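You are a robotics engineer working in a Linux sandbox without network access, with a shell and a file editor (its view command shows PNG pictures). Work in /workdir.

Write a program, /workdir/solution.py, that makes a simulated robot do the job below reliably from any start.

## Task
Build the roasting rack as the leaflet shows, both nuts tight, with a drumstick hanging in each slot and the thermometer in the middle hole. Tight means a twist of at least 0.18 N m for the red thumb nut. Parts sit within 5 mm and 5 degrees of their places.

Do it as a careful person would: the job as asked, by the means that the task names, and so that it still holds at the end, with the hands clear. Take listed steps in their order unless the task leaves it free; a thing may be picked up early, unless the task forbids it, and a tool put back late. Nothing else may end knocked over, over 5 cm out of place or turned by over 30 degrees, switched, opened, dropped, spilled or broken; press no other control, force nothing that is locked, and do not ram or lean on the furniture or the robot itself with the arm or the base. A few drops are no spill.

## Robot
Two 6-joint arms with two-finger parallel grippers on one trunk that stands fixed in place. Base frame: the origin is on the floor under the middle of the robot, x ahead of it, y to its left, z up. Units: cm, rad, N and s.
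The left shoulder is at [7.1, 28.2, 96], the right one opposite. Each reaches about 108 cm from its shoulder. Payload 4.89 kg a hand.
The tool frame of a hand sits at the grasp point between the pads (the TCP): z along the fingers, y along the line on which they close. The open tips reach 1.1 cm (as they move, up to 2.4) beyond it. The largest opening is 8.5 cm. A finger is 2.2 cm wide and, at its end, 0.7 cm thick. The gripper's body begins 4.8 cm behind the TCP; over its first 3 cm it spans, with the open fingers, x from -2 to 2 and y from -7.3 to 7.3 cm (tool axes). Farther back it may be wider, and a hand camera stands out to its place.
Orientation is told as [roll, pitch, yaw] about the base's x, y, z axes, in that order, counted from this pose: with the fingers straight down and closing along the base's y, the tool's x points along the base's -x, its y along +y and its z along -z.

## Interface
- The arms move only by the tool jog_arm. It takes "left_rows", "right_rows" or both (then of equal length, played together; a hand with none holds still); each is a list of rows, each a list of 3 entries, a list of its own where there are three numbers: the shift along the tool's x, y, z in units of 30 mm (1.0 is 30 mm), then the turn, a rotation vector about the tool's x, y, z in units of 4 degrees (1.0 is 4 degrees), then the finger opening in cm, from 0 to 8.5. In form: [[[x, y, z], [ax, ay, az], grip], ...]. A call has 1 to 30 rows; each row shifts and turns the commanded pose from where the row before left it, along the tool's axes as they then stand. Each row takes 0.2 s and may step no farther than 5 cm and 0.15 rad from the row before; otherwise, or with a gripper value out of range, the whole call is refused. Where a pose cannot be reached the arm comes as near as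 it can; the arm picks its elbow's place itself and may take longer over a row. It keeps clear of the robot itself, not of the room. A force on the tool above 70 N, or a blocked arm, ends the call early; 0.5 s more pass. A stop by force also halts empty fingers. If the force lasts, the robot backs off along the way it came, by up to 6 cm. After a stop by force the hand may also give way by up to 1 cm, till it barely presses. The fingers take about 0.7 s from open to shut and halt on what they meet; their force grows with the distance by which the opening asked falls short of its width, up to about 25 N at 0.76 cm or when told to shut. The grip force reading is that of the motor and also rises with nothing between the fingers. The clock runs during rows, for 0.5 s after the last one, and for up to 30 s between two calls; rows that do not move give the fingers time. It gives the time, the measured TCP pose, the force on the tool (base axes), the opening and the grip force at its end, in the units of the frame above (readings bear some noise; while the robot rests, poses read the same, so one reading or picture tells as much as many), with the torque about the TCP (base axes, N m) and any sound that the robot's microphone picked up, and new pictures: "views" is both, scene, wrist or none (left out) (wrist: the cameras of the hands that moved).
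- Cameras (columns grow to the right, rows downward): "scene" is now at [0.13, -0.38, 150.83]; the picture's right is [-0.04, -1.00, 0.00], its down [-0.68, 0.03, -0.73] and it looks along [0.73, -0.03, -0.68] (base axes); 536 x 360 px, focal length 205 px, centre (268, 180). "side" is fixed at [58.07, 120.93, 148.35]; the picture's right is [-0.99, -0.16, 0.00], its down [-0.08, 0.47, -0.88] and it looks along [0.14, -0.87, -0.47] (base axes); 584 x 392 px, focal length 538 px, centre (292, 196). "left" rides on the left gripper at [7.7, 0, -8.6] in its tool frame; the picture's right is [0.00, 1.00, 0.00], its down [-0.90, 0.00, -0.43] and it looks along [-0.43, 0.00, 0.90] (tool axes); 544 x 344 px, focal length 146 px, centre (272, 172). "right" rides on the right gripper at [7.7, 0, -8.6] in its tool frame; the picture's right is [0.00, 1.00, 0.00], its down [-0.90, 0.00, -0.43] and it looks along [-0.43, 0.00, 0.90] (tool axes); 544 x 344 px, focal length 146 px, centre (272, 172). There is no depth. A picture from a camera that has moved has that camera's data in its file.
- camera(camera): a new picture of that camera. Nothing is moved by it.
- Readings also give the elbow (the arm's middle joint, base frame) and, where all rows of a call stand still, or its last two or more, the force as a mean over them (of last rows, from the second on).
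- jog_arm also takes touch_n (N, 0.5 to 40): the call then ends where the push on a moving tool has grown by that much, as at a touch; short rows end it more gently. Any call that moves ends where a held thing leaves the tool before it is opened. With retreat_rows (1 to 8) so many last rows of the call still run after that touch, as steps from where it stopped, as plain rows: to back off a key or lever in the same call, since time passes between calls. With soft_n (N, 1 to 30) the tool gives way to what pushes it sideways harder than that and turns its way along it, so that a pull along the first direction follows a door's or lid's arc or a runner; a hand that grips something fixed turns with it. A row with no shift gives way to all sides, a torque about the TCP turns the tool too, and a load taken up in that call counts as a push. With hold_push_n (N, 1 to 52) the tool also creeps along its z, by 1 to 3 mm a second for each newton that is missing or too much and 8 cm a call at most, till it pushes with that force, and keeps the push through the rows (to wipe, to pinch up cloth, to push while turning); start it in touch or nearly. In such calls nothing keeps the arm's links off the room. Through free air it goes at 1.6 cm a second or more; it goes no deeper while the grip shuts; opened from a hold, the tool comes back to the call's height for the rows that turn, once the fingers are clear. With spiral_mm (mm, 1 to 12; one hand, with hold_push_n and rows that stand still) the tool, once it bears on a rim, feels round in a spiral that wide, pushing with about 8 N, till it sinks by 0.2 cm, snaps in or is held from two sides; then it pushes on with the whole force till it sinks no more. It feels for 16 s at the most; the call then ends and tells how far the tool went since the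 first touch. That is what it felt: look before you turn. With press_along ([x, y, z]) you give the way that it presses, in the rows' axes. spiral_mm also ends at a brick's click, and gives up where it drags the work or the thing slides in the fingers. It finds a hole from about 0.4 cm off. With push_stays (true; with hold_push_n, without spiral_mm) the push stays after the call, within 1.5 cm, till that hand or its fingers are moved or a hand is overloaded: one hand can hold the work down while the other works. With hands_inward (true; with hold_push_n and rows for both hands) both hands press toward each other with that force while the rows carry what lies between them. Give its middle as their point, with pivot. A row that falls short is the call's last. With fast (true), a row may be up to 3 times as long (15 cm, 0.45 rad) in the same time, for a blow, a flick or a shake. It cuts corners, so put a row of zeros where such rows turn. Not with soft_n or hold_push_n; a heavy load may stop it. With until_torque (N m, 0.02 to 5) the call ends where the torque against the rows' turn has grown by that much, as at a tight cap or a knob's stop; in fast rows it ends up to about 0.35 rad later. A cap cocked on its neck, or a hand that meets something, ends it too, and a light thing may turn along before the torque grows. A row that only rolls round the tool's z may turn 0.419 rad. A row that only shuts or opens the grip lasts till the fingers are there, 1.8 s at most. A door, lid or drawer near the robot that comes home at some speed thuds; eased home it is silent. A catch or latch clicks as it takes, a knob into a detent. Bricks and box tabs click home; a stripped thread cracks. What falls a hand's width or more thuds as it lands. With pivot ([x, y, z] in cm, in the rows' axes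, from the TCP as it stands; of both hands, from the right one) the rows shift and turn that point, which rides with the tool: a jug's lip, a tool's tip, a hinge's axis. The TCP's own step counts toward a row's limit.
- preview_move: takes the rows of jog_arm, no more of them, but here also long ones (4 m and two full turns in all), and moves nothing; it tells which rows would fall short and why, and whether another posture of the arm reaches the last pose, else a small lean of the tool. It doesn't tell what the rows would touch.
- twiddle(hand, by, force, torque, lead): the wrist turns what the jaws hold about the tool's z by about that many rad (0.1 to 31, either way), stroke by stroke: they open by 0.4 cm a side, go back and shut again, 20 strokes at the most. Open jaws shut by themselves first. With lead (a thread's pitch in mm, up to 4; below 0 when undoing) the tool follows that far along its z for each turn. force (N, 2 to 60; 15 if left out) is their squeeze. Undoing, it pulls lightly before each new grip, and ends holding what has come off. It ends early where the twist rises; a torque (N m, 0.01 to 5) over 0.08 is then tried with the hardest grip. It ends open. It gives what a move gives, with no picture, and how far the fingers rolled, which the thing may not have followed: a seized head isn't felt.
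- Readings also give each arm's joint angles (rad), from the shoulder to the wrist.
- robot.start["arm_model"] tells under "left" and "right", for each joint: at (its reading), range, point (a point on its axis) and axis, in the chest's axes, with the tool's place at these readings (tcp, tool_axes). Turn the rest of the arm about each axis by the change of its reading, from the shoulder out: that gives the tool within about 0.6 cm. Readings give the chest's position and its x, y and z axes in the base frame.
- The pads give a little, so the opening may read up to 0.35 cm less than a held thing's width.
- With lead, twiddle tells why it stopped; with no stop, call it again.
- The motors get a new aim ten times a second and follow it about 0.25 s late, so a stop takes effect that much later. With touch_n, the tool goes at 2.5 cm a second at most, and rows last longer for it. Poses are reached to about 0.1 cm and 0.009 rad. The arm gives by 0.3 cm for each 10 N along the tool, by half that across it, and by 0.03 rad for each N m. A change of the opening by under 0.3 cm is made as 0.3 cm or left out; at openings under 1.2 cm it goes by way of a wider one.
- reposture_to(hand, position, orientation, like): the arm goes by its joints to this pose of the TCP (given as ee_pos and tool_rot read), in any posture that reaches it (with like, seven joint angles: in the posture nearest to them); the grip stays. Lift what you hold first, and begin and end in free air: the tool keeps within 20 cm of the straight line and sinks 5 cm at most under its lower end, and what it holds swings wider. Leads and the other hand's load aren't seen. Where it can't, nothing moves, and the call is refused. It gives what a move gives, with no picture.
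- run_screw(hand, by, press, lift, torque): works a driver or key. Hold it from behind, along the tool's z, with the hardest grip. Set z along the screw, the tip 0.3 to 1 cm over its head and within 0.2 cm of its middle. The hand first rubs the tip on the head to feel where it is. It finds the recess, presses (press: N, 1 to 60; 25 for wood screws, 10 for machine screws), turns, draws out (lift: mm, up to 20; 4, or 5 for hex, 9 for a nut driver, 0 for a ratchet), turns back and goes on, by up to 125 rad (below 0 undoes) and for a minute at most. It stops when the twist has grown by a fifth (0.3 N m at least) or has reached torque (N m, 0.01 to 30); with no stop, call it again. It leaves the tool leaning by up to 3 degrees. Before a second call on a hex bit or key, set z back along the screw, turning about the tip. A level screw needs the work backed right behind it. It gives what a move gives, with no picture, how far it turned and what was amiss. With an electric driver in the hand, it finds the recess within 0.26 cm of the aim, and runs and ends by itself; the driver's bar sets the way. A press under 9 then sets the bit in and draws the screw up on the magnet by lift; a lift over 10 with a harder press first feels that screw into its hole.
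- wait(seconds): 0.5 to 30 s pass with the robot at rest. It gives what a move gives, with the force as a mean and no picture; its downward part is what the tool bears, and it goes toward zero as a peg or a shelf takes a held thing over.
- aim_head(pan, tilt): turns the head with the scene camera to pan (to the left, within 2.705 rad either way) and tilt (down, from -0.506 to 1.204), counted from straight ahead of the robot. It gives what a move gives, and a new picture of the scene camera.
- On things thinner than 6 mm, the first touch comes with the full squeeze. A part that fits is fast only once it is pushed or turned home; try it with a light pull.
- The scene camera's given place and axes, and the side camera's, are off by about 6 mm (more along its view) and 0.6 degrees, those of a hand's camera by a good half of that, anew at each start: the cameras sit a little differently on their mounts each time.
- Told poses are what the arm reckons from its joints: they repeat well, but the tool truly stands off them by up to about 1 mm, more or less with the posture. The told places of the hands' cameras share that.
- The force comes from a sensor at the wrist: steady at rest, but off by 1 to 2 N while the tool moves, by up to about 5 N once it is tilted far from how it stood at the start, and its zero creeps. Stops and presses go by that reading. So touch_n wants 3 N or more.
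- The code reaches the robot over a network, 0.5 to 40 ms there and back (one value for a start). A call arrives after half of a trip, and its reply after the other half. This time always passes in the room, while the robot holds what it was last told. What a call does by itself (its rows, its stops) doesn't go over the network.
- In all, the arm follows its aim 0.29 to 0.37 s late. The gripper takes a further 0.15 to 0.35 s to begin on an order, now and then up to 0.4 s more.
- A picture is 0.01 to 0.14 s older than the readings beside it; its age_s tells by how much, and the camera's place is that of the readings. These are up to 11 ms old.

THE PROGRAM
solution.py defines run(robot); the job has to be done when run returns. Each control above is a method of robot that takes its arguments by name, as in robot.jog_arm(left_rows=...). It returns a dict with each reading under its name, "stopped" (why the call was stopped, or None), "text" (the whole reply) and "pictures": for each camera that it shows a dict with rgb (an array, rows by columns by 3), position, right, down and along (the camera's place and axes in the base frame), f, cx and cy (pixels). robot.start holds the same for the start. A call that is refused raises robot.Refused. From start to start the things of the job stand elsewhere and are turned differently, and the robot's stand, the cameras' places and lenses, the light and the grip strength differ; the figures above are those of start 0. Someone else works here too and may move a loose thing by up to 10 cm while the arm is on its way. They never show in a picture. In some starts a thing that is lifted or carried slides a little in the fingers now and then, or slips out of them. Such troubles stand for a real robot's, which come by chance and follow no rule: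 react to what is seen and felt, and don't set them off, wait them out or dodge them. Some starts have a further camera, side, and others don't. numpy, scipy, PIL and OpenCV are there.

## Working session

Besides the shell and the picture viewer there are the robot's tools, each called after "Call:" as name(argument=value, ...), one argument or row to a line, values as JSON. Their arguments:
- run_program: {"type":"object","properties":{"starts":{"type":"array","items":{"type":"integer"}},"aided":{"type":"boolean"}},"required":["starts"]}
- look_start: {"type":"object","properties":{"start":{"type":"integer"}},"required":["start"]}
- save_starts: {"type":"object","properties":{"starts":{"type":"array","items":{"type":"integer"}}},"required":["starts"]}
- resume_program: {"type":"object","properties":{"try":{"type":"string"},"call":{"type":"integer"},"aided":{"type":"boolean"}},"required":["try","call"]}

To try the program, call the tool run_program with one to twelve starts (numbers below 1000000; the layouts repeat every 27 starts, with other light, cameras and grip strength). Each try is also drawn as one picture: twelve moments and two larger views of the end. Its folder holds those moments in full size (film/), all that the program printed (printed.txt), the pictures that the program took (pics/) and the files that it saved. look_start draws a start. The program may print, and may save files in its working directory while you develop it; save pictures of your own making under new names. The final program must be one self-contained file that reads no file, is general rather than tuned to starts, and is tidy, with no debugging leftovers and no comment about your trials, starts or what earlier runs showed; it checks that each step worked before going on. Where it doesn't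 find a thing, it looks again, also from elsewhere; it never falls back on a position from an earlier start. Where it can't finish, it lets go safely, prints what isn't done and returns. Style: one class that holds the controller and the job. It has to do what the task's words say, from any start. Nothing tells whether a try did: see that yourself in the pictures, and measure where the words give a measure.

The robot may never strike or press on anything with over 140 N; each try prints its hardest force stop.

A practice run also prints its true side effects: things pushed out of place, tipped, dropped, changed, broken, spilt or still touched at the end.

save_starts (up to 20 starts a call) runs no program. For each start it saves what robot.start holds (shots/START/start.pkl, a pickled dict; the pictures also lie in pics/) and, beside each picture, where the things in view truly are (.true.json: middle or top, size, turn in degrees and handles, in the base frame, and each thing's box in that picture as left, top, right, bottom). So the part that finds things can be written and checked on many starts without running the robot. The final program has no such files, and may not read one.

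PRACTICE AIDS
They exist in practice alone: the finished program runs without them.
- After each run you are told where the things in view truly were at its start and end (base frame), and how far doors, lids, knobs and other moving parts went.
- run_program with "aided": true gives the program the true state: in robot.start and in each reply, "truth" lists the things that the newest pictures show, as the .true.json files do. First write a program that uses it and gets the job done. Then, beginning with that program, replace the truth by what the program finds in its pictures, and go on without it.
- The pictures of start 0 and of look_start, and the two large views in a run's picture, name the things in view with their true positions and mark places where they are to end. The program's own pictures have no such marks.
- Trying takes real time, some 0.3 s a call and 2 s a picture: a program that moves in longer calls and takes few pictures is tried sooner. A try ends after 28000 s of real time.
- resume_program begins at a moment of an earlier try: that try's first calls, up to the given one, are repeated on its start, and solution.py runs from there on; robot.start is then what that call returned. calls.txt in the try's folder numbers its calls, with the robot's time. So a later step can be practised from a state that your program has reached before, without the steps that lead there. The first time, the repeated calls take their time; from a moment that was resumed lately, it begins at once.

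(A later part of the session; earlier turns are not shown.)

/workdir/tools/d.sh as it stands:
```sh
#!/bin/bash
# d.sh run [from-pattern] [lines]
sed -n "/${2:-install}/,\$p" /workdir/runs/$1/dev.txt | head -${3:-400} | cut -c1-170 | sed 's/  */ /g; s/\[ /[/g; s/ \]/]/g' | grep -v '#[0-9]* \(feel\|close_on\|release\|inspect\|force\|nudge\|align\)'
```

```bash
cd /workdir && cat src/e_handling.py; cat src/a_geometry.py
```

```text
def grasp(point, tilt, spin=0, depth=0.0, side=0.0):
    """The tool's pose in a part's axes, with the point so deep and so far aside between the pads."""
    return frame(point, aim(tilt, 0, spin)) @ frame((-side * np.cos(np.radians(spin)), 0, -depth))


def lying(middle, height, pitch=0, step=15):
    """Poses of a part on its side, with the given point of its axis at this height."""
    return [frame(height * Z, turn(Z, a) @ turn(Y, 90 - pitch)) @ frame(-middle * Z) for a in range(0, 360, step)]


# How far a pose may be off before a look, along and about its axes.

FIXED = (0, 0, 0, 0, 0, 0)
LEVEL = (1, 1, 0, 0, 0, 2)
RESTING = (1, 1, 0.03, 0.3, 0.3, 5)
TURNED = (1, 1, 1, 0.3, 0.3, 12)
LOOSE = (1.5, 1.5, 1.5, 12, 12, 12)
STANDING = (0.04, 0.1, 0.02, 0.3, 0.3, 1)
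LET_GO = (0.4, 0.4, 0.4, 3, 3, 2)
BUILT = {"socket": (0.3, 0.3, 0.03, 0, 0, 0), "post": (0.12, 0.12, 0, 0.4, 0.4, 0.5),
         "rail": (0.1, 0.1, 0.05, 0.1, 0.3, 0.3)}
MOUNT = (0.4, 0.4, 0.6, 0.4, 0.4, 0.4)

SEEN = 0.25                         # the least support of a thing that is there
MARGIN, ARM_MARGIN = 2.5, 6.0       # kept on the way, to things and between the arms
PARK = {hand: frame((55, 45 * side, 115), aim()) for hand, side in SIDE.items()}
SOFT_GRIP = 4.01                    # an opening that does not dent a drumstick
TIGHT = 0.28                        # N m, with some to spare over what the nuts need

# How each kind of part is handled:
#   width, opening, release   its width in the jaws, and their opening to take it and to let it go
#   lift, repeat, middle      the lift that frees it, the angle by which it repeats about its z, its middle
#   in_hand                   its play between the pads, in the tool's axes
#   seen, seen_held           its least support where it lies, and in the hand
#   stands, hue               where the board holds it, or else the colour to seek it by
#   grasps                    the best first
#   stowed, fallen, rests     its poses over the board: in the kit, after a fall, and when put aside

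KINDS = {
    "post": Record(
        width=1.4, opening=3.8, release=3.0, lift=7.0, repeat=90, middle=8.8 * Z,
        in_hand=(0.5, 0.1, 0.5, 0.4, 3, 0.4), seen=SEEN, seen_held=SEEN / 2, stands=POST_HOLES, hue=None,
        grasps=[grasp(10.2 * Z, 55)] + [grasp(9.5 * Z, 55, spin, 2.5) for spin in (0, 180)],
        stowed=[frame()], fallen=lying(8.8, 1.0, step=10), rests=lying(8.8, 0.7, step=90)),
    "rail": Record(
        width=4.24, opening=4.8, release=4.8, lift=3.0, repeat=360, middle=0 * Z,
        in_hand=(0.5, 0.1, 0.5, 0.4, 4, 0.4), seen=SEEN, seen_held=SEEN / 2, stands=[RAIL_REST], hue=None,
        grasps=[grasp((-3.05, y, 1.25), 40, 180) for y in (0, -5.64, 5.64)],
        stowed=[frame()], fallen=[frame(h * Z, turn(Z, a)) for a in range(-30, 31, 3) for h in (1.8, 4)], rests=[]),
    "nut": Record(
        width=2.55, opening=4.4, release=3.8, lift=3.0, repeat=15, middle=0.8 * Z,
        in_hand=(0.2, 0.1, 0.3, 0.4, 1.2, 0.4), seen=0.18, seen_held=0.22, stands=None, hue=(-0.2, 0.21),
        grasps=[grasp(2.65 * Z, 0)] + [grasp(0.8 * Z, tilt, spin, 2.1, side)
                                       for tilt, side in ((25, 0.35), (45, 0.35), (135, -0.35)) for spin in (0, 180)],
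        stowed=[frame()] + lying(0.8, 1.3, step=30),
        fallen=[frame(NUT_HEIGHT * Z, turn(Y, 180))] + lying(0.8, 1.15, 35, step=30),
        rests=[frame()] + lying(0.8, NUT_RADIUS, step=90)),
    "drumstick": Record(
        width=4.2, opening=5.5, release=4.8, lift=4.0, repeat=6, middle=-1.5 * Z,
        in_hand=(0.5, 0.1, 0.5, 0.4, 5, 0.4), seen=SEEN, seen_held=SEEN / 2, stands=None, hue=(0.18, 0.5),
        grasps=[grasp(-2.3 * Z, tilt, 0, 0.9) for tilt in (70, 76, 82)],
        stowed=lying(0, 2.5, step=180), fallen=lying(-3, 2.4, -7), rests=lying(-3, 2.15, step=90)),
    "thermometer": Record(
        width=4.16, opening=6.0, release=5.0, lift=8.0, repeat=15, middle=0.65 * Z,
        in_hand=(0.5, 0.1, 0.5, 0.4, 3, 0.4), seen=SEEN, seen_held=SEEN / 2, stands=[PROBE_REST], hue=None,
        grasps=[grasp(0.2 * Z, 35, 0, 2.2, 1.0)],
        stowed=[frame()], fallen=lying(0, 2.1, 16), rests=lying(0, 2.1, 16, step=90)),
}
KIT = (("rail", 1), ("post", 2), ("thermometer", 1), ("drumstick", 6), ("nut", 2))


def thing(name, kind, pose):
    return Record(name=name, kind=kind, pose=pose, shape=OUTLINES.get(kind), play=FIXED, hinge=frame(),
                  blockers=None, support=0.0, grip=None, seated=False, lost=False, failed=[])


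def middle_of(part):
    return at(part.pose, KINDS[part.kind].middle if part.kind in KINDS else 0 * Z)


def fitted(kind, pose, views, play, blockers):
    """A thing of this kind, fitted to the views from this pose on."""
    item = thing(kind, kind, pose)
    item.play, item.blockers, item.hinge = play, blockers, inv(pose) @ frame(middle_of(item))
    fit([item], views)
    return item


def nearest(views, point):
    return sorted(views, key=lambda view: norm(at(view.pose) - point))[:6]


def is_plausible(part, views, solids):
    """Whether a part could be where it seems: clear of other things, and of its own colour."""
    if clearance(np.r_[middle_of(part), 0][None], solids) < 0.3:
        return False
    sunk_in = clearance(as_balls(placed(SOLIDS[part.kind], part.pose)), solids) < -0.7
    if sunk_in and lean(part.pose) > 30 and len(views) > 1:
        return False
    hue = KINDS[part.kind].hue
    if not hue:
        return True
    points = middle_of(part) + 0.5 * np.vstack([np.eye(3), -np.eye(3)])
    views = [view for view in nearest(views, points[0]) if not hidden(at(view.pose), points, solids).any()]
    votes = [np.zeros((2, 6))] + [coloured(view, project(view, points)[0], hue) for view in views]
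    tinted, free = np.sum(votes, (0, 2))
    return tinted > 0.5 * free


def variants(kind, poses):
    """All poses that look the same as these, by the part's symmetry."""
    spins = [frame(axes=turn(Z, a)) for a in range(0, 360, KINDS[kind].repeat)]
    return np.array([pose @ spin for pose in poses for spin in spins])


def matched(part, pose):
    """That variant of the pose which is nearest to the part's own."""
    return min(variants(part.kind, [pose]), key=lambda variant: apart(variant, part.pose))


def apart(a, b):
    """A measure of the way between two poses, in cm."""
    return norm(at(a) - at(b)) + 12 * norm(swing(a, b))


def backed(pose, distance):
    return pose @ frame(-distance * Z)


def straight(hand, start, end, step, angle=0.12):
    """The straight way for this hand, turning the long way round where the wrist's stop demands it."""
    poses = between(start, end, step, angle)
    rolls = posture(hand, np.concatenate([start[None], poses]))[1]
    windings = int(round((rolls[-1] - np.unwrap(rolls)[-1]) / (2 * np.pi)))
    return between(start, end, step, angle, windings) if windings else poses
"""Builds the roasting rack: posts, rail, nuts, drumsticks and thermometer.

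Parts are found by fitting their outlines to the hand cameras' pictures. One hand carries
a part while the other watches, so that the part and its seat are measured together.
"""
import contextlib
import itertools
from types import SimpleNamespace as Record

import cv2
import numpy as np
from numpy.linalg import inv, norm
from scipy.sparse.csgraph import dijkstra
from scipy.spatial.transform import Rotation

X, Y, Z = np.eye(3)
DOWNWARD = np.diag([-1.0, 1.0, -1.0])
GREY = np.array([0.33, 0.34, 0.33])
RED = np.array([1.0, -0.5, -0.5])


def unit(vector):
    return vector / np.maximum(norm(vector, axis=-1, keepdims=True), 1e-9)


def turn(axis, degrees):
    return Rotation.from_rotvec(np.radians(degrees) * unit(np.asarray(axis, float))).as_matrix()


def frame(origin=(0, 0, 0), axes=np.eye(3)):
    pose = np.eye(4)
    pose[:3, :3], pose[:3, 3] = axes, origin
    return pose


def at(pose, points=(0, 0, 0)):
    return np.asarray(points, float) @ pose[:3, :3].T + pose[:3, 3]


def shifted(pose, shift):
    return frame(pose[:3, 3] + shift, pose[:3, :3])


def twist(vector):
    return frame(vector[:3], Rotation.from_rotvec(vector[3:]).as_matrix())


def grid(*spans):
    """All points of a grid; each span is (from, to, step) or one value."""
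    lines = [np.arange(s[0], s[1] + 1e-6, s[2]) if np.ndim(s) else [float(s)] for s in spans]
    return np.stack(np.meshgrid(*lines, indexing="ij"), -1).reshape(-1, len(spans))


def aim(tilt=0.0, heading=0.0, spin=0.0):
    """Tool axes: fingers down, spun about the vertical, then tilted toward the heading."""
    return turn(Z, heading) @ turn(Y, -tilt) @ turn(Z, spin) @ DOWNWARD


def swing(start, end):
    """The shortest turn from one pose to another, as a rotation vector in the first one's axes."""
    return Rotation.from_matrix(start[:3, :3].T @ end[:3, :3]).as_rotvec()


def between(start, end, step, angle, windings=0):
    """Poses on the straight way from start to end, with whole extra turns about the tool's z."""
    shift, rotation = at(end) - at(start), swing(start, end)
    whole = norm(rotation + 2 * np.pi * windings * Z) + abs(windings) * norm(rotation[:2])
    count = int(np.ceil(max(norm(shift) / step, whole / angle, 1)))
    share = np.arange(1, count + 1)[:, None] / count
    poses = np.tile(np.eye(4), (count, 1, 1))
    poses[:, :3, 3] = at(start) + share * shift
    turns = Rotation.from_rotvec(share * rotation) * Rotation.from_rotvec(share * 2 * np.pi * windings * Z)
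    poses[:, :3, :3] = start[:3, :3] @ turns.as_matrix()
    return poses


def lean(pose):
    """The angle between a pose's z and the vertical, in degrees."""
    return np.degrees(np.arccos(np.clip(pose[2, 2], -1, 1)))


def levelled(pose):
    return frame(at(pose), turn(Z, np.degrees(np.arctan2(-pose[0, 1], pose[1, 1]))))


# Solids are rounded boxes, one to a row: middle, axes, half sizes, radius.

def box(middle, half=(0, 0, 0), radius=0.0):
    return np.r_[middle, np.eye(3).ravel(), half, radius][None]


def placed(solids, pose):
    axes = pose[:3, :3] @ solids[:, 3:12].reshape(-1, 3, 3)
    return np.column_stack([at(pose, solids[:, :3]), axes.reshape(-1, 9), solids[:, 12:]])


def as_solids(balls):
    return np.column_stack([balls[:, :3], np.tile(box((0, 0, 0))[0, 3:15], (len(balls), 1)), balls[:, 3]])


def as_balls(solids):
    balls = []
    for solid in solids:
        inner = max(solid[12:15].min(), 0.5)
        lines = [np.linspace(-h, h, int(np.ceil(2 * h / 1.3)) + 1) for h in np.maximum(solid[12:15] - inner, 0)]
        points = np.array(list(itertools.product(*lines))) @ solid[3:12].reshape(3, 3).T + solid[:3]
        balls.append(np.column_stack([points, np.full(len(points), solid[15] + inner * solid[12:15].all())]))
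    return np.vstack(balls)


def in_solids(points, solids):
    axes = solids[:, 3:12].reshape(-1, 3, 3)
    local = (points @ axes.transpose(1, 0, 2).reshape(3, -1)).reshape(points.shape[:-1] + (-1, 3))
    return local - np.einsum("mi,mij->mj", solids[:, :3], axes)


def clearance(balls, solids):
    """The least distance from a set of balls (middle, radius) to the solids."""
    beyond = np.abs(in_solids(balls[..., :3], solids)) - solids[:, 12:15]
    distance = norm(np.maximum(beyond, 0), axis=-1) + np.minimum(beyond.max(-1), 0) - solids[:, 15]
    return (distance.min(-1) - balls[..., 3]).min(-1)


def hidden(eye, points, solids):
    """Which points the solids hide from the eye."""
    start = in_solids(eye, solids)
    way = in_solids(points + 0.45 * unit(eye - points), solids) - start + 1e-9
    half = solids[:, 12:15] + 0.85 * solids[:, 15:]
    first, second = (-half - start) / way, (half - start) / way
    enter, leave = np.minimum(first, second).max(-1), np.maximum(first, second).min(-1)
    return ((enter < leave) & (enter < 1) & (enter > 0)).any(-1)


# The robot's build.

SIDE = {"left": 1, "right": -1}
OTHER = {"left": "right", "right": "left"}
UPPER_ARM, FOREARM, WRIST_OFFSET, WRIST_LINK, HAND_LENGTH = 42.5, 39.2, 13.4, 10.0, 24.2
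ROLL_LIMIT = 2.94
CAMERA = frame((7.7, 0, -8.6), turn(Y, -25.5) @ turn(Z, 90))


def finger_reach(gap):
    """How far the finger tips stand beyond the TCP."""
    return 2.4 - 1.3 * (gap / 8.5) ** 2.5


def hand_balls(gap):
    inner, tip = gap / 2, finger_reach(gap)
    finger = [(x, inner + 0.35, tip - back, 0.36) for x in (-0.75, 0, 0.75) for back in (0.36, 1.1, 1.9, 2.7, 3.4)]
    finger += [(0, inner + 0.8, tip - back, 0.5) for back in (1.4, 2.3, 3.2)]
    finger += [(0, inner + 2.5, tip - 5.0, 0.9), (0, 4.3 + 0.5 * inner, tip - 6.8, 0.9),
               (0, 5.4 + 0.2 * inner, -7.0, 1.0), (0, 4.0, -8.2, 1.3), (0, 1.5, -6.9, 2.0)]
    finger += [(x, y, z, 0.9) for x in (-1.05, 1.05)
               for y, z in ((inner + 0.9, tip - 4.4), (0.6 * inner + 1.1, tip - 6.2))]
    body = [(0, 0, -z, 4.3) for z in (12, 15, 18, 21, 24, 27)]
    body += [(-4.6, 0, -9.5, 2.3), (8.2, 0, -9.7, 2.1), (5.3, 0, -11.3, 1.2)]
    return np.vstack([finger, np.multiply(finger, (1, -1, 1, 1)), body])


def posture(hand, poses):
    """For each pose of the tool: the reach to spare, the wrist's roll and balls round the arm."""
    base = np.array([6.0, 42.0 * SIDE[hand], 96.0])
    along = poses[:, :3, 2]
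    wrist = poses[:, :3, 3] - HAND_LENGTH * along - base
    bearing = np.arctan2(wrist[:, 1], wrist[:, 0]) + SIDE[hand] * np.arcsin(
        WRIST_OFFSET / np.maximum(norm(wrist[:, :2], axis=1), WRIST_OFFSET))
    ahead = np.stack([np.cos(bearing), np.sin(bearing), 0 * bearing], 1)
    left = np.cross(Z, ahead)
    link = unit(np.cross(along, left))
    hub = wrist - WRIST_LINK * link
    end = hub - left * np.sum(hub * left, 1, keepdims=True)
    span = norm(end, axis=1)
    bend = np.arccos(np.clip((span ** 2 + UPPER_ARM ** 2 - FOREARM ** 2) / (2 * span * UPPER_ARM), -1, 1))
    rise = (np.arctan2(end[:, 2], np.sum(end * ahead, 1)) + bend)[:, None]
    elbow = UPPER_ARM * (np.cos(rise) * ahead + np.sin(rise) * Z)
    inward = -SIDE[hand] * left
    chain = [(wrist, 5.0), ((wrist + hub) / 2, 5.0), (hub, 5.5), ((hub + end) / 2, 5.5), (end, 7.2),
             (end - 3 * inward, 5.5), (elbow, 7.0), (elbow + 13.8 * inward, 7.0)]
    chain += [(end + k * (elbow - end) / 6, 5.0) for k in range(1, 6)]
    balls = np.stack([np.column_stack([base + p, np.full(len(p), r)]) for p, r in chain], 1)
    spare = np.where(np.abs(np.sum(along * left, 1)) < 0.93, UPPER_ARM + FOREARM - span, -1)
    roll = np.arctan2(np.sum(link * poses[:, :3, 1], 1), -np.sum(link * poses[:, :3, 0], 1))
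    return spare, roll, balls


def carried(balls, poses):
    middles = balls[:, :3] @ poses[:, :3, :3].transpose(0, 2, 1) + poses[:, None, :3, 3]
    return np.concatenate([middles, np.broadcast_to(balls[:, 3:], middles.shape[:2] + (1,))], -1)


def sighting(target, axes, distance, right=0.0, up=8.0):
    """The pose of the tool whose camera sees the target from this far, so many degrees off centre."""
    seen = unit(np.array([np.tan(np.radians(right)), -np.tan(np.radians(up)), 1]))
    return frame(target - axes @ at(CAMERA, distance * seen), axes)
```

```bash
cd /workdir && sed -n 55,115p runs/032_start5/dev.txt | cut -c1-190; sed -n 405,431p runs/032_start5/dev.txt | cut -c1-190
```

```text
 192.8 #112 install the post in the left socket
 193.9   #113 take left post 2
 202.4     M16 post 2 sup 0.58 at [75.44 34.58 84.53] lean 0.3/0 E[-0.06  0.08 -0.07] mv 0.02
 204.3     M17 post 2 sup 0.64 at [75.44 34.55 84.53] lean 0.1/0 E[-0.06  0.05 -0.07] mv 0.01
 205.1     #122 feel left
 207.1       -> False short [ 0.03 -0.03  0.05] p [75.41, 34.59, 85.88] F [-2.7, 0.3, 1.8] T [-0.01, -0.05, 0.01] gap 3.85/0.1
 207.1     #123 close_on left post 2
 209.6       -> p [75.41, 34.59, 85.88] F [-2.9, 0.2, 2.0] T [0.01, -0.05, 0.02] gap 1.35/44.1
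 211.2     DROP post 2 [75.47 34.58 87.97]
 221.3     SLID grasp [-0.03  0.   12.55]
 221.3   #136 align left the post in the left socket
 240.8     M18 post 2 sup 0.40 at [89.46 14.62 90.78] lean 0.9/0 E[0.16 0.02 0.68] mv 0.32
 240.8     M18 left socket sup 0.75 at [89.51 -3.97 77.16] lean 0.0/0 E[ 0.01  0.03 -0.04] mv 0.05
 244.4     M19 post 2 sup 0.47 at [89.17 14.72 88.3 ] lean 0.3/1 E[0.07 0.12 0.5 ] mv 0.20
 244.4     M19 left socket sup 0.66 at [89.53 -3.94 77.14] lean 0.0/0 E[ 0.03  0.06 -0.06] mv 0.04
 245.3   #154 feel left
 251.2     -> True short [ 0.02  0.02 -0.84] p [89.02, 14.68, 89.33] F [-1.2, 0.5, 2.6] T [-0.01, -0.14, -0.02] gap 1.35/44.3
 251.2   #155 release left post 2
 255.1   #158 inspect left post 2 the post in the left socket
 257.1     M20 post 2 sup 0.55 at [89.24 14.68 84.51] lean 0.8/0 E[ 0.04  0.08 -0.09] mv 0.10
 257.1 #162 install the rail
 258.2   #163 take right rail
 264.3     M21 rail sup 0.56 at [102.15  -3.93  77.02] lean 0.3/0 E[0.05 0.07 0.02] mv 0.07
 266.3     M22 rail sup 0.54 at [102.17  -3.92  77.05] lean 0.3/0 E[0.07 0.08 0.05] mv 0.04
 267.2     #170 feel right
 269.0       -> False short [-0.02  0.01 -0.11] p [99.27, -3.93, 78.63] F [-0.5, 0.3, 1.1] T [-0.02, -0.04, -0.02] gap 4.85/0.0
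 269.0     #171 close_on right rail
 271.8       -> p [99.26, -3.91, 78.51] F [0.3, 0.3, 0.0] T [0.07, -0.01, 0.0] gap 4.25/43.7
 271.8     #174 jog_arm STOP stopped in row 5 (right hand): the held thing left the tool; the commanded pose is now the measured one
 273.1     !!! the rail slipped out of the fingers
 273.1   #174 find_again rail
 307.2     search rail 0.9s 1
 307.2     S23 rail sup 0.64 at [102.14  -3.86  77.  ] lean 0.2/0 E[0.04 0.14 0.  ]
 307.2     search rail 110.1s 0
 307.2     search rail 151.7s 0
 307.2     search rail 113.7s 2
 307.2     S26 rail 1 sup 0.32 at [99.61 -1.03 76.96] lean 0.1/0 E[-2.49  2.97 -0.04]
 307.2     S26 rail 2 sup 0.30 at [90.93 -2.1  79.16] lean 0.0/0 E[-11.17   1.9    2.16]
 307.2     search rail 89.3s 0
 307.2     search rail 112.8s 0
 307.2     search rail 84.9s 0
 307.2     F30 fallen rail 684.7s 0
 307.2     #194 identify rail
 358.2       -> I31 True rail sup 0.54 at [102.11  -3.98  77.01] lean 0.0/0 E[0.01 0.02 0.01] axis [-0.  0.  1.]
 358.2   #208 take right rail
 380.6     M32 rail sup 0.56 at [102.15  -3.96  77.02] lean 0.1/0 E[0.05 0.04 0.02] mv 0.05
 382.6     M33 rail sup 0.55 at [102.16  -3.92  77.04] lean 0.2/0 E[0.06 0.08 0.04] mv 0.04
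 383.5     #216 feel right
 385.5       -> False short [-0.01 -0.09 -0.07] p [99.24, -3.84, 78.57] F [0.0, -0.2, 2.0] T [0.05, -0.04, -0.02] gap 4.85/0.0
 385.5     #217 close_on right rail
 388.3       -> p [99.25, -3.86, 78.47] F [-0.4, 0.5, -0.3] T [-0.04, -0.05, -0.03] gap 4.25/43.7
 389.9   #220 align right the rail
 398.7     M34 rail sup 0.55 at [83.25 -4.05 94.76] lean 0.4/1 E[0.05 0.05 0.06] mv 0.17
 398.7     M34 post 1 sup 0.68 at [ 89.35 -22.56  84.63] lean 0.1/0 E[ 0.15 -0.06  0.03] mv 0.13
 398.7     M34 post 2 sup 0.65 at [89.23 14.68 84.54] lean 0.7/0 E[ 0.03  0.08 -0.06] mv 0.01
 402.2     M35 rail sup 0.54 at [89.19 -3.88 94.12] lean 0.5/1 E[0.09 0.02 0.02] mv 0.05
 403.1   #229 feel right
 406.3     -> True short [ 0.04  0.06 -0.4 ] p [86.13, -3.99, 93.9] F [0.9, 0.5, 0.2] T [-0.01, 0.1, -0.01] gap 4.25/42.9
 406.3   #230 release right rail
 410.4   #233 inspect right rail the rail
 411.4     M36 rail sup 0.58 at [89.15 -4.   92.66] lean 0.5/0 E[0.05 0.   0.16] mv 0.19
2021.2     M123 rail sup 0.42 at [89.38 -3.84 92.32] lean 0.6/0 E[ 0.28  0.16 -0.18] mv 0.01
2024.9     S124 rail sup 0.38 at [89.39 -3.9  92.32] lean 0.6/0 E[ 0.29  0.1  -0.18]
2024.9     M125 drumstick 4 sup 0.39 at [84.34 -0.99 88.58] lean 0.5/0 E[ 0.04  0.01 -0.02] mv 0.04
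2024.9     M125 rail sup 0.45 at [89.41 -3.9  92.29] lean 0.9/0 E[ 0.31  0.1  -0.21] mv 0.04
2026.4   #937 feel left
2030.0     -> False short [ 0.07  0.02 -0.03] p [87.66, -0.77, 86.55] F [-4.1, -1.2, -0.2] T [0.12, -0.1, 0.38] gap 4.15/4.3
2032.1   S126 rail sup 0.35 at [89.38 -3.82 92.29] lean 0.9/0 E[ 0.18  0.18 -0.21]
2032.1   M127 drumstick 4 sup 0.33 at [88.39 -1.04 88.63] lean 2.9/2 E[0.09 0.06 0.03] mv 0.06
2032.1   #942 feel left
2035.1     -> True short [-0.06  0.02 -0.47] p [87.59, -0.77, 85.79] F [-3.2, -0.7, 0.5] T [0.08, -0.08, 0.33] gap 4.15/5.2
2035.1   #943 release left drumstick 4
2039.1   #946 nudge left drumstick 4 the drumstick in slot 4
2046.6     #950 feel left
2050.3       -> True short [ 0.14  0.07 -0.1 ] p [85.06, -0.52, 94.76] F [-4.9, -1.3, 0.7] T [0.11, -0.14, 0.39] gap 0.0/31.6
2052.0     #952 inspect left drumstick 4 the drumstick in slot 4
2054.0       S128 rail sup 0.39 at [89.95 -3.39 92.29] lean 0.9/0 E[ 0.85  0.61 -0.21]
2054.0       M129 drumstick 4 sup 0.49 at [88.2  -1.09 87.69] lean 0.6/0 E[ 0.1   0.01 -0.11] mv 0.27
2055.3     #957 feel left
2058.7       -> True short [ 0.4   0.04 -0.06] p [85.27, -0.15, 94.72] F [-4.3, -1.0, 0.7] T [0.08, -0.08, 0.35] gap 0.0/32.7
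2060.3     #959 inspect left drumstick 4 the drumstick in slot 4
2062.4       S130 rail sup 0.41 at [90.07 -3.5  92.29] lean 0.9/0 E[ 0.87  0.5  -0.21]
2062.4       M131 drumstick 4 sup 0.49 at [88.38 -1.13 87.68] lean 0.3/0 E[ 0.08 -0.03 -0.12] mv 0.74
2063.7     #964 feel left
2067.2       -> True short [ 0.58 -0.03  0.  ] p [85.25, -0.16, 94.66] F [-4.5, -1.1, 0.5] T [0.13, -0.1, 0.38] gap 0.0/32.2
2068.8     #966 inspect left drumstick 4 the drumstick in slot 4
2070.8       S132 rail sup 0.38 at [90.05 -3.54 92.29] lean 0.9/0 E[ 0.85  0.46 -0.21]
2070.8       M133 drumstick 4 sup 0.50 at [88.37 -1.15 87.68] lean 0.5/0 E[ 0.07 -0.05 -0.12] mv 0.82
```

```bash
cd /workdir && tools/d.sh 032_start115 install 150
```

```text
 116.7 #64 install the post in the right socket
 119.8 #65 take left post 1
 123.7 M10 post 1 sup 0.46 at [70.56 27.42 84.67] lean 0.3/0 E[0.06 -0.08 0.07] mv 0.05
 125.7 M11 post 1 sup 0.53 at [70.54 27.43 84.68] lean 0.2/0 E[0.04 -0.07 0.08] mv 0.03
 128.6 -> False short [-0.06 -0.04 -0.01] p [70.61, 27.47, 86.09] F [-3.5, -0.3, 2.0] T [0.01, -0.04, 0.05] gap 3.82/0.0
 131.1 -> p [70.61, 27.47, 86.09] F [-3.6, 0.3, 2.1] T [-0.03, -0.03, -0.01] gap 1.36/36.3
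 172.0 M12 post 1 sup 0.50 at [84.33 -22.55 91.16] lean 0.1/0 E[-0.07 -0.05 -0.04] mv 0.13
 172.0 M12 right socket sup 0.66 at [84.34 -4.04 77.23] lean 0.0/0 E[-0.16 -0.04 0.03] mv 0.29
 175.7 M13 post 1 sup 0.51 at [84.12 -22.69 88.45] lean 0.4/0 E[0.02 -0.09 -0.05] mv 0.09
 175.7 M13 right socket sup 0.65 at [84.35 -4.03 77.22] lean 0.0/0 E[-0.15 -0.03 0.02] mv 0.02
 182.8 -> False short [-0.06 -0.01 -0.21] p [84.28, -22.61, 86.07] F [-3.6, 0.2, 5.6] T [0.0, 0.05, -0.02] gap 1.36/36.6
 189.2 M14 post 1 sup 0.56 at [84.17 -22.58 84.5] lean 0.2/0 E[-0.03 0.02 -0.1] mv 0.17
 189.2 #106 install the post in the left socket
 190.3 #107 take left post 2
 197.9 M15 post 2 sup 0.44 at [70.53 34.53 84.66] lean 0.3/0 E[0.03 0.03 0.06] mv 0.04
 199.9 M16 post 2 sup 0.55 at [70.53 34.52 84.66] lean 0.3/0 E[0.03 0.02 0.06] mv 0.01
 203.0 -> False short [0.1 0.07 0.07] p [70.44, 34.44, 85.99] F [-3.6, 0.6, 2.5] T [-0.09, 0.01, -0.1] gap 3.82/0.0
 205.5 -> p [70.44, 34.45, 86.0] F [-3.3, 1.0, 2.4] T [-0.01, -0.02, -0.08] gap 1.36/36.9
 207.7 DROP post 2 [70.57 34.46 89.57]
 217.8 SLID grasp [-0.1 -0. 13.74]
 240.1 M17 post 2 sup 0.27 at [83.94 14.77 91.18] lean 0.9/1 E[1.44 0.07 -1.62] mv 0.16
 240.1 M17 left socket sup 0.72 at [84.42 -4.07 77.32] lean 0.0/0 E[-0.08 -0.07 0.12] mv 0.24
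 243.8 M18 post 2 sup 0.31 at [84.13 14.54 88.63] lean 0.6/0 E[1.33 0.04 -1.67] mv 0.05
 243.8 M18 left socket sup 0.70 at [84.39 -4.08 77.32] lean 0.0/0 E[-0.11 -0.08 0.12] mv 0.03
 249.6 -> True short [-0.03 0. -1.69] p [84.49, 14.44, 91.07] F [-2.6, 0.0, 3.6] T [-0.03, -0.04, -0.01] gap 1.36/36.2
 256.0 M19 post 2 sup 0.14 at [84.09 14.54 84.72] lean 0.0/99 E[11.29 0.04 7.42] mv 0.00
 280.0 M20 post 2 sup 0.13 at [84.09 14.54 84.72] lean 0.0/99 E[11.29 0.04 7.42] mv 0.00
 280.0 #171 find_again post 2
 310.2 search post 0.5s 0
 310.2 F22 fallen post 343.8s 5
 310.2 post sup 0.39 at [74. 14.35 77.76] lean 80.6/99 E[1.2 -0.15 0.46]
 310.2 post sup 0.38 at [72.88 14.4 77.8] lean 101.0/99 E[0.08 -0.1 0.5]
 310.2 post sup 0.38 at [74. 14.35 77.77] lean 80.5/99 E[1.2 -0.15 0.47]
 310.2 #190 identify post 2
 355.4 -> I23 True post 2 sup 0.50 at [73.9 14.43 77.42] lean 81.0/99 E[1.1 -0.07 0.12] axis [0.99 0. 0.16]
 355.4 #200 take left post 2
 365.3 M24 post 2 sup 0.61 at [74.02 14.43 77.44] lean 81.1/99 E[1.22 -0.07 0.14] mv 0.12
 367.3 M25 post 2 sup 0.56 at [73.99 14.47 77.44] lean 81.1/99 E[1.19 -0.03 0.14] mv 0.07
 370.2 -> False short [-0.12 0.03 -0.08] p [75.9, 14.46, 79.87] F [1.7, 0.3, 0.8] T [-0.07, 0.16, 0.04] gap 3.82/0.0
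 372.7 -> p [75.9, 14.46, 79.87] F [1.2, 0.5, 1.5] T [-0.07, 0.13, 0.06] gap 1.4/36.2
 393.6 M26 post 2 sup 0.57 at [84.03 14.55 91.28] lean 0.2/180 E[-0.07 -0.05 1.28] mv 0.10
 393.6 M26 left socket sup 0.70 at [84.39 -4.06 77.33] lean 0.0/0 E[-0.11 -0.06 0.13] mv 0.02
 397.2 M27 post 2 sup 0.52 at [84.06 14.47 88.51] lean 0.1/180 E[-0.14 -0.03 1.11] mv 0.10
 397.2 M27 left socket sup 0.53 at [84.42 -4.08 77.32] lean 0.0/0 E[-0.08 -0.08 0.12] mv 0.03
 403.7 -> True short [0.06 -0.02 -1.34] p [82.0, 14.62, 88.02] F [-2.8, 0.3, 3.5] T [-0.06, -0.03, -0.03] gap 1.4/37.0
 410.3 M28 post 2 sup 0.45 at [84.1 14.55 84.68] lean 0.8/180 E[-0.1 -0.05 0.08] mv 0.14
 410.3 #241 install the rail
 411.4 #242 take right rail
 417.6 M29 rail sup 0.54 at [97.04 -3.94 77.18] lean 0.1/0 E[0.04 0.06 0.18] mv 0.13
 419.6 M30 rail sup 0.53 at [97.04 -3.94 77.19] lean 0.2/0 E[0.04 0.06 0.19] mv 0.01
 422.5 -> False short [0. 0.08 0.03] p [94.11, -4.02, 78.62] F [-0.1, 0.5, -0.5] T [-0.09, -0.06, -0.02] gap 4.76/0.0
 425.7 -> p [94.1, -4.02, 78.62] F [0.2, 0.3, -0.4] T [-0.06, -0.1, 0.02] gap 4.25/37.0
 439.7 M31 rail sup 0.54 at [78.07 -3.99 94.83] lean 0.5/0 E[-0.03 0.11 0.23] mv 0.12
 439.7 M31 post 1 sup 0.62 at [84.23 -22.61 84.62] lean 0.2/0 E[0.03 -0.01 0.02] mv 0.04
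 439.7 M31 post 2 sup 0.37 at [84.11 14.72 84.72] lean 0.7/180 E[-0.09 0.12 0.12] mv 0.14
 443.4 M32 rail sup 0.57 at [84.08 -3.91 94.27] lean 0.9/0 E[-0.02 0.09 0.27] mv 0.03
 446.8 -> True short [-0.06 -0.05 -1.01] p [81.27, -3.96, 94.66] F [0.3, 0.0, 0.8] T [0.23, 0.05, 0.0] gap 4.25/36.5
 450.3 -> True short [-0.04 -0.04 -1.02] p [81.36, -4.04, 94.67] F [0.2, -0.1, -1.6] T [0.2, 0.01, 0.04] gap 4.25/36.3
 454.0 -> True short [0.01 -0.02 -0.97] p [81.16, -3.81, 94.62] F [0.0, -0.2, -0.5] T [0.01, -0.03, 0.03] gap 4.25/36.9
 457.4 -> True short [-0.05 -0.01 -1.] p [81.14, -4.19, 94.65] F [0.2, 0.2, 0.3] T [-0.03, 0.01, 0.01] gap 4.25/37.1
 461.1 -> True short [0.01 0.03 -1.02] p [81.45, -3.96, 94.67] F [0.5, 0.1, -0.2] T [0.0, 0.05, -0.01] gap 4.25/36.9
 464.7 -> True short [0.01 -0. -0.97] p [80.94, -3.87, 94.62] F [0.4, 0.1, -0.4] T [-0.04, -0.02, 0.0] gap 4.25/36.3
 468.6 M33 rail sup 0.42 at [78.11 -3.96 94.73] lean 0.7/1 E[0.01 0.04 0.13] mv 0.07
 468.6 M33 post 1 sup 0.66 at [84.21 -22.6 84.62] lean 0.1/0 E[0.01 0. 0.02] mv 0.02
 468.6 M33 post 2 sup 0.40 at [84.13 14.74 84.72] lean 0.7/180 E[-0.07 0.14 0.12] mv 0.03
 472.4 M34 rail sup 0.56 at [84.06 -3.87 94.39] lean 1.2/1 E[-0.04 0.13 0.19] mv 0.07
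 474.4 M35 rail sup 0.58 at [84.07 -3.9 94.31] lean 0.8/1 E[-0.03 0.1 0.21] mv 0.09
 478.0 -> True short [0.03 -0.07 -1.04] p [81.19, -3.88, 94.62] F [-0.2, -0.5, 0.2] T [0.31, -0.04, 0.08] gap 4.25/36.9
 482.6 -> True short [-0.02 -0.1 -1.03] p [81.29, -3.73, 94.61] F [0.6, 0.4, -0.5] T [0.23, 0.05, -0.03] gap 4.25/36.3
 485.9 -> True short [-0.07 -0.03 -1.05] p [81.12, -3.99, 94.63] F [0.1, 0.0, -0.2] T [0.26, -0.04, 0.03] gap 4.25/35.9
 490.5 -> True short [-0.02 -0.02 -1.04] p [81.45, -4.0, 94.62] F [0.3, -0.1, 0.0] T [-0.01, 0.01, 0.03] gap 4.25/36.5
 494.0 -> True short [-0.01 -0.05 -1.03] p [81.1, -3.67, 94.61] F [0.1, 0.1, 0.0] T [-0.06, 0.01, 0.01] gap 4.25/36.4
 497.6 -> True short [-0.01 -0.08 -1.03] p [81.15, -4.15, 94.61] F [0.3, 0.0, -0.3] T [0.23, 0.0, 0.02] gap 4.25/36.8
 498.7 #299 empty_hands
 498.7 #299 put_down right
 507.1 -> True short [0. 0.03 -0.71] p [94.22, -3.92, 78.64] F [0.2, 0.4, -1.9] T [-0.19, -0.03, 0.0] gap 4.25/36.5
 511.2 #305 find_rack
 577.5 search pan 9.3s 1
 577.5 S36 pan sup 0.67 at [84.58 -3.9 77.32] lean 0.0/0 E[0.08 0.1 0.12]
 577.5 #345 find_again rail
 612.3 search rail 0.4s 1
 612.3 S37 rail sup 0.55 at [97.25 -3.89 77.13] lean 0.1/0 E[0.05 0.11 0.13]
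 612.3 search rail 69.1s 0
 612.3 search rail 121.9s 0
 612.3 search rail 125.6s 0
 612.3 search rail 87.6s 0
 612.3 search rail 110.2s 0
 612.3 search rail 136.6s 0
 612.3 F44 fallen rail 651.1s 0
 612.3 #364 identify rail
 657.3 -> I45 True rail sup 0.56 at [97.2 -3.97 77.14] lean 0.1/0 E[-0. 0.03 0.14] axis [-0. -0. 1.]
 657.3 #374 take right rail
 675.9 M46 rail sup 0.53 at [97.16 -3.93 77.16] lean 0.1/0 E[-0.04 0.07 0.16] mv 0.06
 677.9 M47 rail sup 0.53 at [97.14 -3.92 77.18] lean 0.1/0 E[-0.06 0.08 0.18] mv 0.03
 680.8 -> False short [0.01 0.03 -0.03] p [94.2, -3.97, 78.67] F [0.7, 0.0, -0.8] T [-0.03, 0.01, 0.03] gap 4.8/0.0
 684.0 -> p [94.19, -3.94, 78.67] F [0.9, 0.2, -0.2] T [-0.08, 0.02, -0.01] gap 4.25/36.2
 693.4 DROP rail [78.21 -3.89 96.59]
 698.5 !!! the rail slipped out of the fingers
 704.3 M48 rail sup 0.13 at [84.11 -3.92 92.57] lean 0.0/24 E[8.61 -0.12 15.77] mv 0.00
 721.3 M49 rail sup 0.12 at [84.11 -3.92 92.57] lean 0.0/24 E[8.61 -0.12 15.77] mv 0.00
 721.3 #406 find_again rail
 751.4 search rail 0.5s 0
 751.4 search rail 84.7s 1
 751.4 S51 rail 1 sup 0.26 at [74.57 -7.09 79.32] lean 0.2/24 E[-0.93 -3.29 2.52]
 751.4 search rail 82.4s 1
 751.4 S52 rail 1 sup 0.26 at [75.48 -4.17 77.12] lean 0.2/24 E[-0.02 -0.37 0.32]
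 751.4 search rail 95.3s 2
 751.4 S53 rail 1 sup 0.37 at [75.47 -4.39 77.12] lean 0.1/24 E[-0.03 -0.59 0.32]
 751.4 S53 rail 2 sup 0.28 at [75.44 -9.98 77.11] lean 0.1/24 E[-0.06 -6.18 0.31]
```

```bash
cd /workdir && tools/d.sh 032_start133 install 70; echo ======; tools/d.sh 032_start132 install 30 | grep -v search; echo =====; tools/d.sh 032_start128 'install the post in the left' 30 | grep -v search
```

```text
 124.3 #67 install the post in the right socket
 127.4 #68 take right post 1
 134.8 M10 post 1 sup 0.50 at [75.53 27.45 84.58] lean 0.1/0 E[0.03 -0.05 -0.02] mv 0.14
 137.0 M11 post 1 sup 0.56 at [75.52 27.44 84.59] lean 0.1/0 E[0.02 -0.06 -0.01] mv 0.01
 139.8 -> False short [0.07 -0.01 0.] p [75.45, 27.45, 85.99] F [-0.1, -1.0, 1.3] T [0.09, 0.15, 0.09] gap 3.84/0.0
 142.5 -> p [75.46, 27.45, 85.99] F [-0.4, -1.3, 1.6] T [0.09, 0.15, 0.12] gap 1.36/40.8
 149.8 DROP post 1 [77.36 20.69 91.47]
 161.3 SLID grasp [-0.06 0. 14.2]
 161.3 !!! the post slid down in the fingers and touched something
 191.4 M12 post 1 sup 0.36 at [89.53 -22.69 90.97] lean 0.8/0 E[0.03 0.01 3.07] mv 0.22
 191.4 M12 right socket sup 0.64 at [89.49 -4.01 77.17] lean 0.0/0 E[-0.01 -0.01 -0.03] mv 0.04
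 195.0 M13 post 1 sup 0.35 at [89.12 -22.61 88.55] lean 0.1/0 E[0.02 -0.01 3.25] mv 0.12
 195.0 M13 right socket sup 0.69 at [89.49 -4.03 77.15] lean 0.0/0 E[-0.01 -0.03 -0.05] mv 0.02
 198.5 -> True short [0.02 -0.04 -3.56] p [88.84, -22.6, 93.26] F [0.5, -1.5, 2.3] T [0.13, 0.15, 0.17] gap 1.4/41.2
 201.7 -> True short [0.02 -0.02 -3.56] p [88.85, -22.75, 93.26] F [0.0, -0.8, 2.0] T [0.27, 0.02, 0.18] gap 1.4/40.8
 205.2 -> True short [-0.02 0.1 -3.59] p [88.99, -22.6, 93.29] F [1.0, -2.6, 2.2] T [0.08, 0.1, 0.2] gap 1.4/41.1
 208.5 -> True short [-0.07 -0.05 -3.57] p [88.7, -22.62, 93.27] F [0.8, -2.3, 2.7] T [0.13, 0.14, 0.23] gap 1.4/40.6
 211.8 -> True short [0.04 -0.07 -3.59] p [89.03, -22.72, 93.29] F [0.2, -1.3, 3.0] T [0.15, 0.32, 0.16] gap 1.4/41.0
 215.1 -> True short [-0.01 0.09 -3.59] p [88.81, -22.45, 93.29] F [1.5, -2.1, 2.7] T [0.07, 0.17, 0.17] gap 1.4/40.8
 216.2 #125 empty_hands
 216.2 #125 put_down right
 216.2 !!! the post 1 cannot be brought to its place as it is held
 216.2 #125 put_down right
 216.2 !!! the post 1 cannot be brought to its place as it is held
 216.2 #125 put_down right
 216.2 !!! the post 1 cannot be brought to its place as it is held
 216.2 #125 put_down right
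 216.2 !!! the post 1 cannot be brought to its place as it is held
 216.2 #125 put_down right
 216.2 !!! the post 1 cannot be brought to its place as it is held
 216.2 #125 put_down right
 216.2 !!! the post 1 cannot be brought to its place as it is held
 216.2 #125 put_down right
 216.2 !!! the post 1 cannot be brought to its place as it is held
 216.2 #125 put_down right
 216.2 !!! the post 1 cannot be brought to its place as it is held
 216.2 #125 put_down right
 216.2 !!! the post 1 cannot be brought to its place as it is held
 216.2 #125 put_down right
 216.2 !!! the post 1 cannot be brought to its place as it is held
 216.2 #125 put_down right
 216.2 !!! the post 1 cannot be brought to its place as it is held
 216.2 #125 put_down right
 216.2 !!! the post 1 cannot be brought to its place as it is held
 216.2 #125 put_down right
 216.2 !!! the post 1 cannot be brought to its place as it is held
 216.2 #125 put_down right
 216.2 !!! the post 1 cannot be brought to its place as it is held
 216.2 #125 put_down right
 216.2 !!! the post 1 cannot be brought to its place as it is held
 216.2 #125 put_down right
 216.2 !!! the post 1 cannot be brought to its place as it is held
 216.2 #125 put_down right
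 216.2 !!! the post 1 cannot be brought to its place as it is held
 216.2 #125 put_down right
 216.2 !!! the post 1 cannot be brought to its place as it is held
 216.2 #125 put_down right
 216.2 !!! the post 1 cannot be brought to its place as it is held
 216.2 #125 put_down right
 216.2 !!! the post 1 cannot be brought to its place as it is held
======
 118.2 #65 install the post in the right socket
 121.3 #66 take left post 1
 125.0 M10 post 1 sup 0.48 at [70.4 32.49 84.48] lean 0.3/0 E[-0.1 -0.01 -0.12] mv 0.06
 126.9 M11 post 1 sup 0.58 at [70.39 32.49 84.49] lean 0.2/0 E[-0.11 -0.01 -0.11] mv 0.01
 129.8 -> False short [0. -0.05 0.04] p [70.39, 32.54, 85.85] F [-0.1, -0.2, -0.6] T [0.03, -0.06, 0.02] gap 3.76/0.1
 132.2 -> p [70.39, 32.54, 85.81] F [-0.5, -0.1, -0.7] T [0.01, -0.1, -0.02] gap 1.4/26.2
 149.2 DROP post 1 [76.22 10.68 91.38]
 154.0 !!! the post 1 slipped out of the fingers
 154.0 #85 find_again post 1
 182.3 F13 fallen post 230.9s 0
 241.9 F15 fallen post 447.1s 0
 299.3 F17 fallen post 387.9s 0
 357.3 F19 fallen post 396.5s 0
 357.3 !!! the post 1 was not found again
 357.3 #161 empty_hands
=====
 189.8 #108 install the post in the left socket
 191.0 #109 take left post 2
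 197.7 M15 post 2 sup 0.51 at [70.37 34.6 84.44] lean 0.5/0 E[-0.13 0.1 -0.16] mv 0.01
 199.7 M16 post 2 sup 0.57 at [70.41 34.59 84.42] lean 0.7/0 E[-0.09 0.09 -0.18] mv 0.03
 202.7 -> False short [0.01 -0. 0.02] p [70.42, 34.59, 85.8] F [-0.4, -1.8, -1.3] T [0.19, -0.17, 0.2] gap 3.84/0.1
 205.2 -> p [70.42, 34.57, 85.82] F [-0.4, -2.4, -1.0] T [0.1, -0.2, 0.18] gap 1.39/38.7
 211.2 DROP post 2 [72.57 31.44 91.44]
 216.0 !!! the post 2 slipped out of the fingers
 216.0 #128 find_again post 2
 244.0 F18 fallen post 310.0s 4
 244.0 post sup 0.47 at [81.77 33.24 76.94] lean 86.3/94 E[-1.23 0.34 -0.06]
 244.0 post sup 0.47 at [81.78 33.24 76.94] lean 86.3/94 E[-1.22 0.34 -0.06]
 244.0 post sup 0.47 at [81.77 33.24 76.94] lean 86.3/94 E[-1.23 0.34 -0.06]
 244.0 #147 identify post 2
 293.3 -> I19 True post 2 sup 0.52 at [81.86 33.17 77.01] lean 85.8/94 E[-1.14 0.27 0.01] axis [-0.99 0.09 0.07]
 293.3 #158 empty_hands
 293.3 #158 find_rack
 358.3 S20 pan sup 0.64 at [84.49 -3.89 77.09] lean 0.0/0 E[-0.11 0.11 -0.11]
 358.3 #196 find_again post 2
 393.8 F22 fallen post 213.5s 5
 393.8 post sup 0.49 at [81.81 33.25 76.92] lean 86.3/94 E[-1.19 0.35 -0.08]
 393.8 post sup 0.49 at [81.81 33.25 76.93] lean 86.4/94 E[-1.19 0.35 -0.07]
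 393.8 post sup 0.47 at [82.94 33.15 76.83] lean 94.0/94 E[-0.06 0.25 -0.17]
 393.8 #215 identify post 2
```

```bash
cd /workdir && grep -n -E "DROP|!!!|GAVE|fallen| I[0-9]+ |install|STOP" runs/032_start134/dev.txt | cut -c1-170; grep -E " rail sup" runs/032_start134/dev.txt | cut -c1-120 | sed 's/  */ /g' | awk 'NR%3==0'; cat /tmp/st.py; python /tmp/st.py 032
```

```text
32: 100.6     -> I8 True nut 1 sup 0.45 at [72.13 12.67 76.15] lean 0.2/0 E[ 0.03 -0.03 -0.05] axis [-0.  0.  1.]
34: 116.2     -> I9 True nut 2 sup 0.40 at [77.53 13.63 76.14] lean 0.2/0 E[ 0.03  0.03 -0.06] axis [-0.  0.  1.]
35: 116.2 #64 install the post in the right socket
53: 185.9 #105 install the post in the left socket
71: 243.2 #147 install the rail
89: 291.7 #177 install the right nut
98: 317.3     #191 jog_arm STOP stopped in row 12 (right hand): the held thing left the tool; the commanded pose is now the measured one
99: 320.3     !!! the nut 1 slipped out of the fingers
103: 349.0     F28 fallen nut 33.1s 6
108: 380.1       -> I29 True nut 1 sup 0.54 at [77.   -1.21 76.18] lean 0.1/0 E[-0.    0.09 -0.02] axis [ 0. -0.  1.]
116: 397.7     DROP nut 1 [76.97 -1.19 77.98]
117: 403.1     !!! the nut 1 slipped out of the fingers
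125: 496.2     F34 fallen nut 29.3s 6
130: 529.0       -> I35 True nut 1 sup 0.51 at [76.92 -1.07 76.18] lean 0.1/0 E[ 0.02  0.13 -0.02] axis [-0. -0.  1.]
158: 764.6 #345 install the left nut
200:1033.5 #406 install the drumstick in slot 3
211:1068.2     DROP drumstick 2 [75.85 -7.85 95.  ]
212:1072.6     !!! the drumstick 2 slipped out of the fingers
216:1100.6     F53 fallen drumstick 38.5s 5
221:1149.8       -> I54 True drumstick 2 sup 0.47 at [79.24 -5.68 77.97] lean 82.8/84 E[0.04 0.12 0.07] axis [ 0.99 -0.08  0.12]
252:1234.7 #516 install the drumstick in slot 2
284:1315.5 #569 install the drumstick in slot 1
313:1388.8 #617 install the drumstick in slot 4
321:1408.3       #633 jog_arm STOP stopped in row 1 (left hand): the held thing left the tool; the commanded pose is now the measured one
355:1486.5 #689 install the drumstick in slot 5
384:1556.3 #736 install the drumstick in slot 6
417:1629.5 #793 install the thermometer
426:1657.6     DROP thermometer [ 85.15  10.74 102.53]
427:1663.0     !!! the thermometer slipped out of the fingers
430:1695.8     F126 fallen thermometer 206.0s 3
435:1740.2       -> I127 False thermometer sup 0.14 at [92.63 -6.26 81.79] lean 73.9/180 E[  8.33 -18.76   1.99] axis [-0.18  0.94  0.28]
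437:1759.4       -> I128 False thermometer sup 0.21 at [88.1  13.37 80.8 ] lean 74.0/180 E[3.8  0.87 1.  ] axis [-0.7  -0.66  0.28]
439:1792.0     F130 fallen thermometer 272.3s 3
444:1842.6       -> I131 False thermometer sup 0.17 at [88.64 15.26 80.53] lean 73.7/180 E[4.34 2.76 0.73] axis [0.41 0.87 0.28]
446:1872.3       -> I132 False thermometer sup 0.23 at [94.05  2.43 78.99] lean 74.2/180 E[  9.75 -10.07  -0.81] axis [-0.08 -0.96  0.27]
448:1906.5     F134 fallen thermometer 283.0s 6
453:1961.3       -> I135 False thermometer sup 0.24 at [87.3  15.36 80.84] lean 73.8/180 E[3.   2.86 1.04] axis [0.54 0.79 0.28]
455:1988.8       -> I136 False thermometer sup 0.11 at [86.27 -5.97 75.54] lean 74.1/180 E[  1.97 -18.47  -4.26] axis [0.96 0.02 0.27]
457:2022.0     F138 fallen thermometer 266.0s 7
462:2069.7       -> I139 False thermometer sup 0.21 at [92.8   2.02 80.39] lean 73.7/180 E[  8.5  -10.48   0.59] axis [0.25 0.93 0.28]
464:2097.5       -> I140 False thermometer sup 0.16 at [96.83 -2.84 83.6 ] lean 74.0/180 E[ 12.53 -15.34   3.8 ] axis [-0.81 -0.51  0.28]
465:2097.5     !!! the thermometer was not found again
 261.8 M21 rail sup 0.42 at [102.09 10.94 77.1 ] lean 0.4/0 E[-0.01 -0.06 0.1 ] mv 0.13
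 291.7 M24 rail sup 0.55 at [89.09 10.96 92.63] lean 0.6/0 E[-0.01 -0.04 0.13] mv 0.12
 561.9 S40 rail sup 0.51 at [89.12 11.04 92.57] lean 0.7/0 E[0.02 0.04 0.07]
 793.1 S45 rail sup 0.47 at [88.35 10.82 92.55] lean 0.7/0 E[-0.05 0.02 0.05]
 796.8 M48 rail sup 0.50 at [88.36 10.8 92.52] lean 0.4/0 E[-0.04 -0. 0.02] mv 0.00
1200.7 M58 rail sup 0.44 at [88.53 10.94 92.5 ] lean 0.3/0 E[0.03 0.14 0. ] mv 0.04
1211.9 S61 rail sup 0.39 at [88.57 10.95 92.48] lean 0.4/0 E[ 0.07 0.15 -0.02]
1278.0 M68 rail sup 0.49 at [88.56 10.78 92.51] lean 0.6/0 E[ 0.06 -0.02 0.01] mv 0.05
1285.5 S71 rail sup 0.45 at [88.55 10.8 92.5 ] lean 0.8/0 E[ 0.05 -0. -0. ]
1315.5 S75 rail sup 0.38 at [88.55 10.84 92.5 ] lean 0.9/0 E[0.05 0.04 0. ]
1359.3 S81 rail sup 0.33 at [88.56 10.8 92.5 ] lean 0.9/0 E[ 0.06 0. -0. ]
1388.8 S85 rail sup 0.38 at [88.67 10.81 92.51] lean 1.0/0 E[0.17 0.01 0.01]
1438.8 S91 rail sup 0.35 at [88.52 11.04 92.46] lean 0.8/0 E[ 0.02 0.24 -0.04]
1468.6 S95 rail sup 0.32 at [88.79 12.16 92.46] lean 0.7/0 E[ 0.29 1.36 -0.04]
1522.3 S103 rail sup 0.38 at [88.51 10.95 92.46] lean 0.7/0 E[ 0.01 0.15 -0.04]
1526.1 M106 rail sup 0.46 at [88.5 10.89 92.46] lean 0.5/0 E[ 0. 0.09 -0.04] mv 0.02
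1596.3 S113 rail sup 0.38 at [88.47 10.89 92.46] lean 0.5/0 E[-0.03 0.09 -0.04]
1600.1 M116 rail sup 0.41 at [88.48 10.7 92.44] lean 0.4/0 E[-0.02 -0.1 -0.06] mv 0.06
1610.9 S119 rail sup 0.41 at [88.6 10.93 92.44] lean 0.4/0 E[ 0.1 0.13 -0.06]
import re,glob,sys
for f in sorted(sum([glob.glob('/workdir/runs/%s_*/dev.txt'%r) for r in sys.argv[1:]],[])):
    t=open(f).read(); out=[]
    for blk in re.split(r'(?=^ *[\d.]+ #\d+ install )',t,flags=re.M)[1:]:
        name=blk.split('\n')[0].split('install ')[1]
        if 'nut' in name: out.append('n%d'%blk.count('start_thread'))
        if 'drum' in name:
            pre=re.split(r'#\d+ feel',blk.split(' align ')[-1])[0] if ' align ' in blk else ''
            E=lambda k:[[float(x) for x in m.split()] for m in re.findall(r'M\d+ %s.*E\[([^\]]*)\]'%k,pre)]
            if E('rail') and E('drum'): out.append('%s:%+.2f'%(name[-1],E('rail')[-1][1]-E('drum')[-1][1]))
    print(f.split('/')[3],' '.join(out))
032_start115 
032_start128 
032_start132 
032_start133 
032_start134 n1 n3 3:+0.04 2:+0.08 1:+0.04 4:+0.18 5:+0.03 6:-0.10
032_start5 n1 n0 3:-0.09 2:-0.10 1:-0.09 4:+0.09 5:+0.05
```

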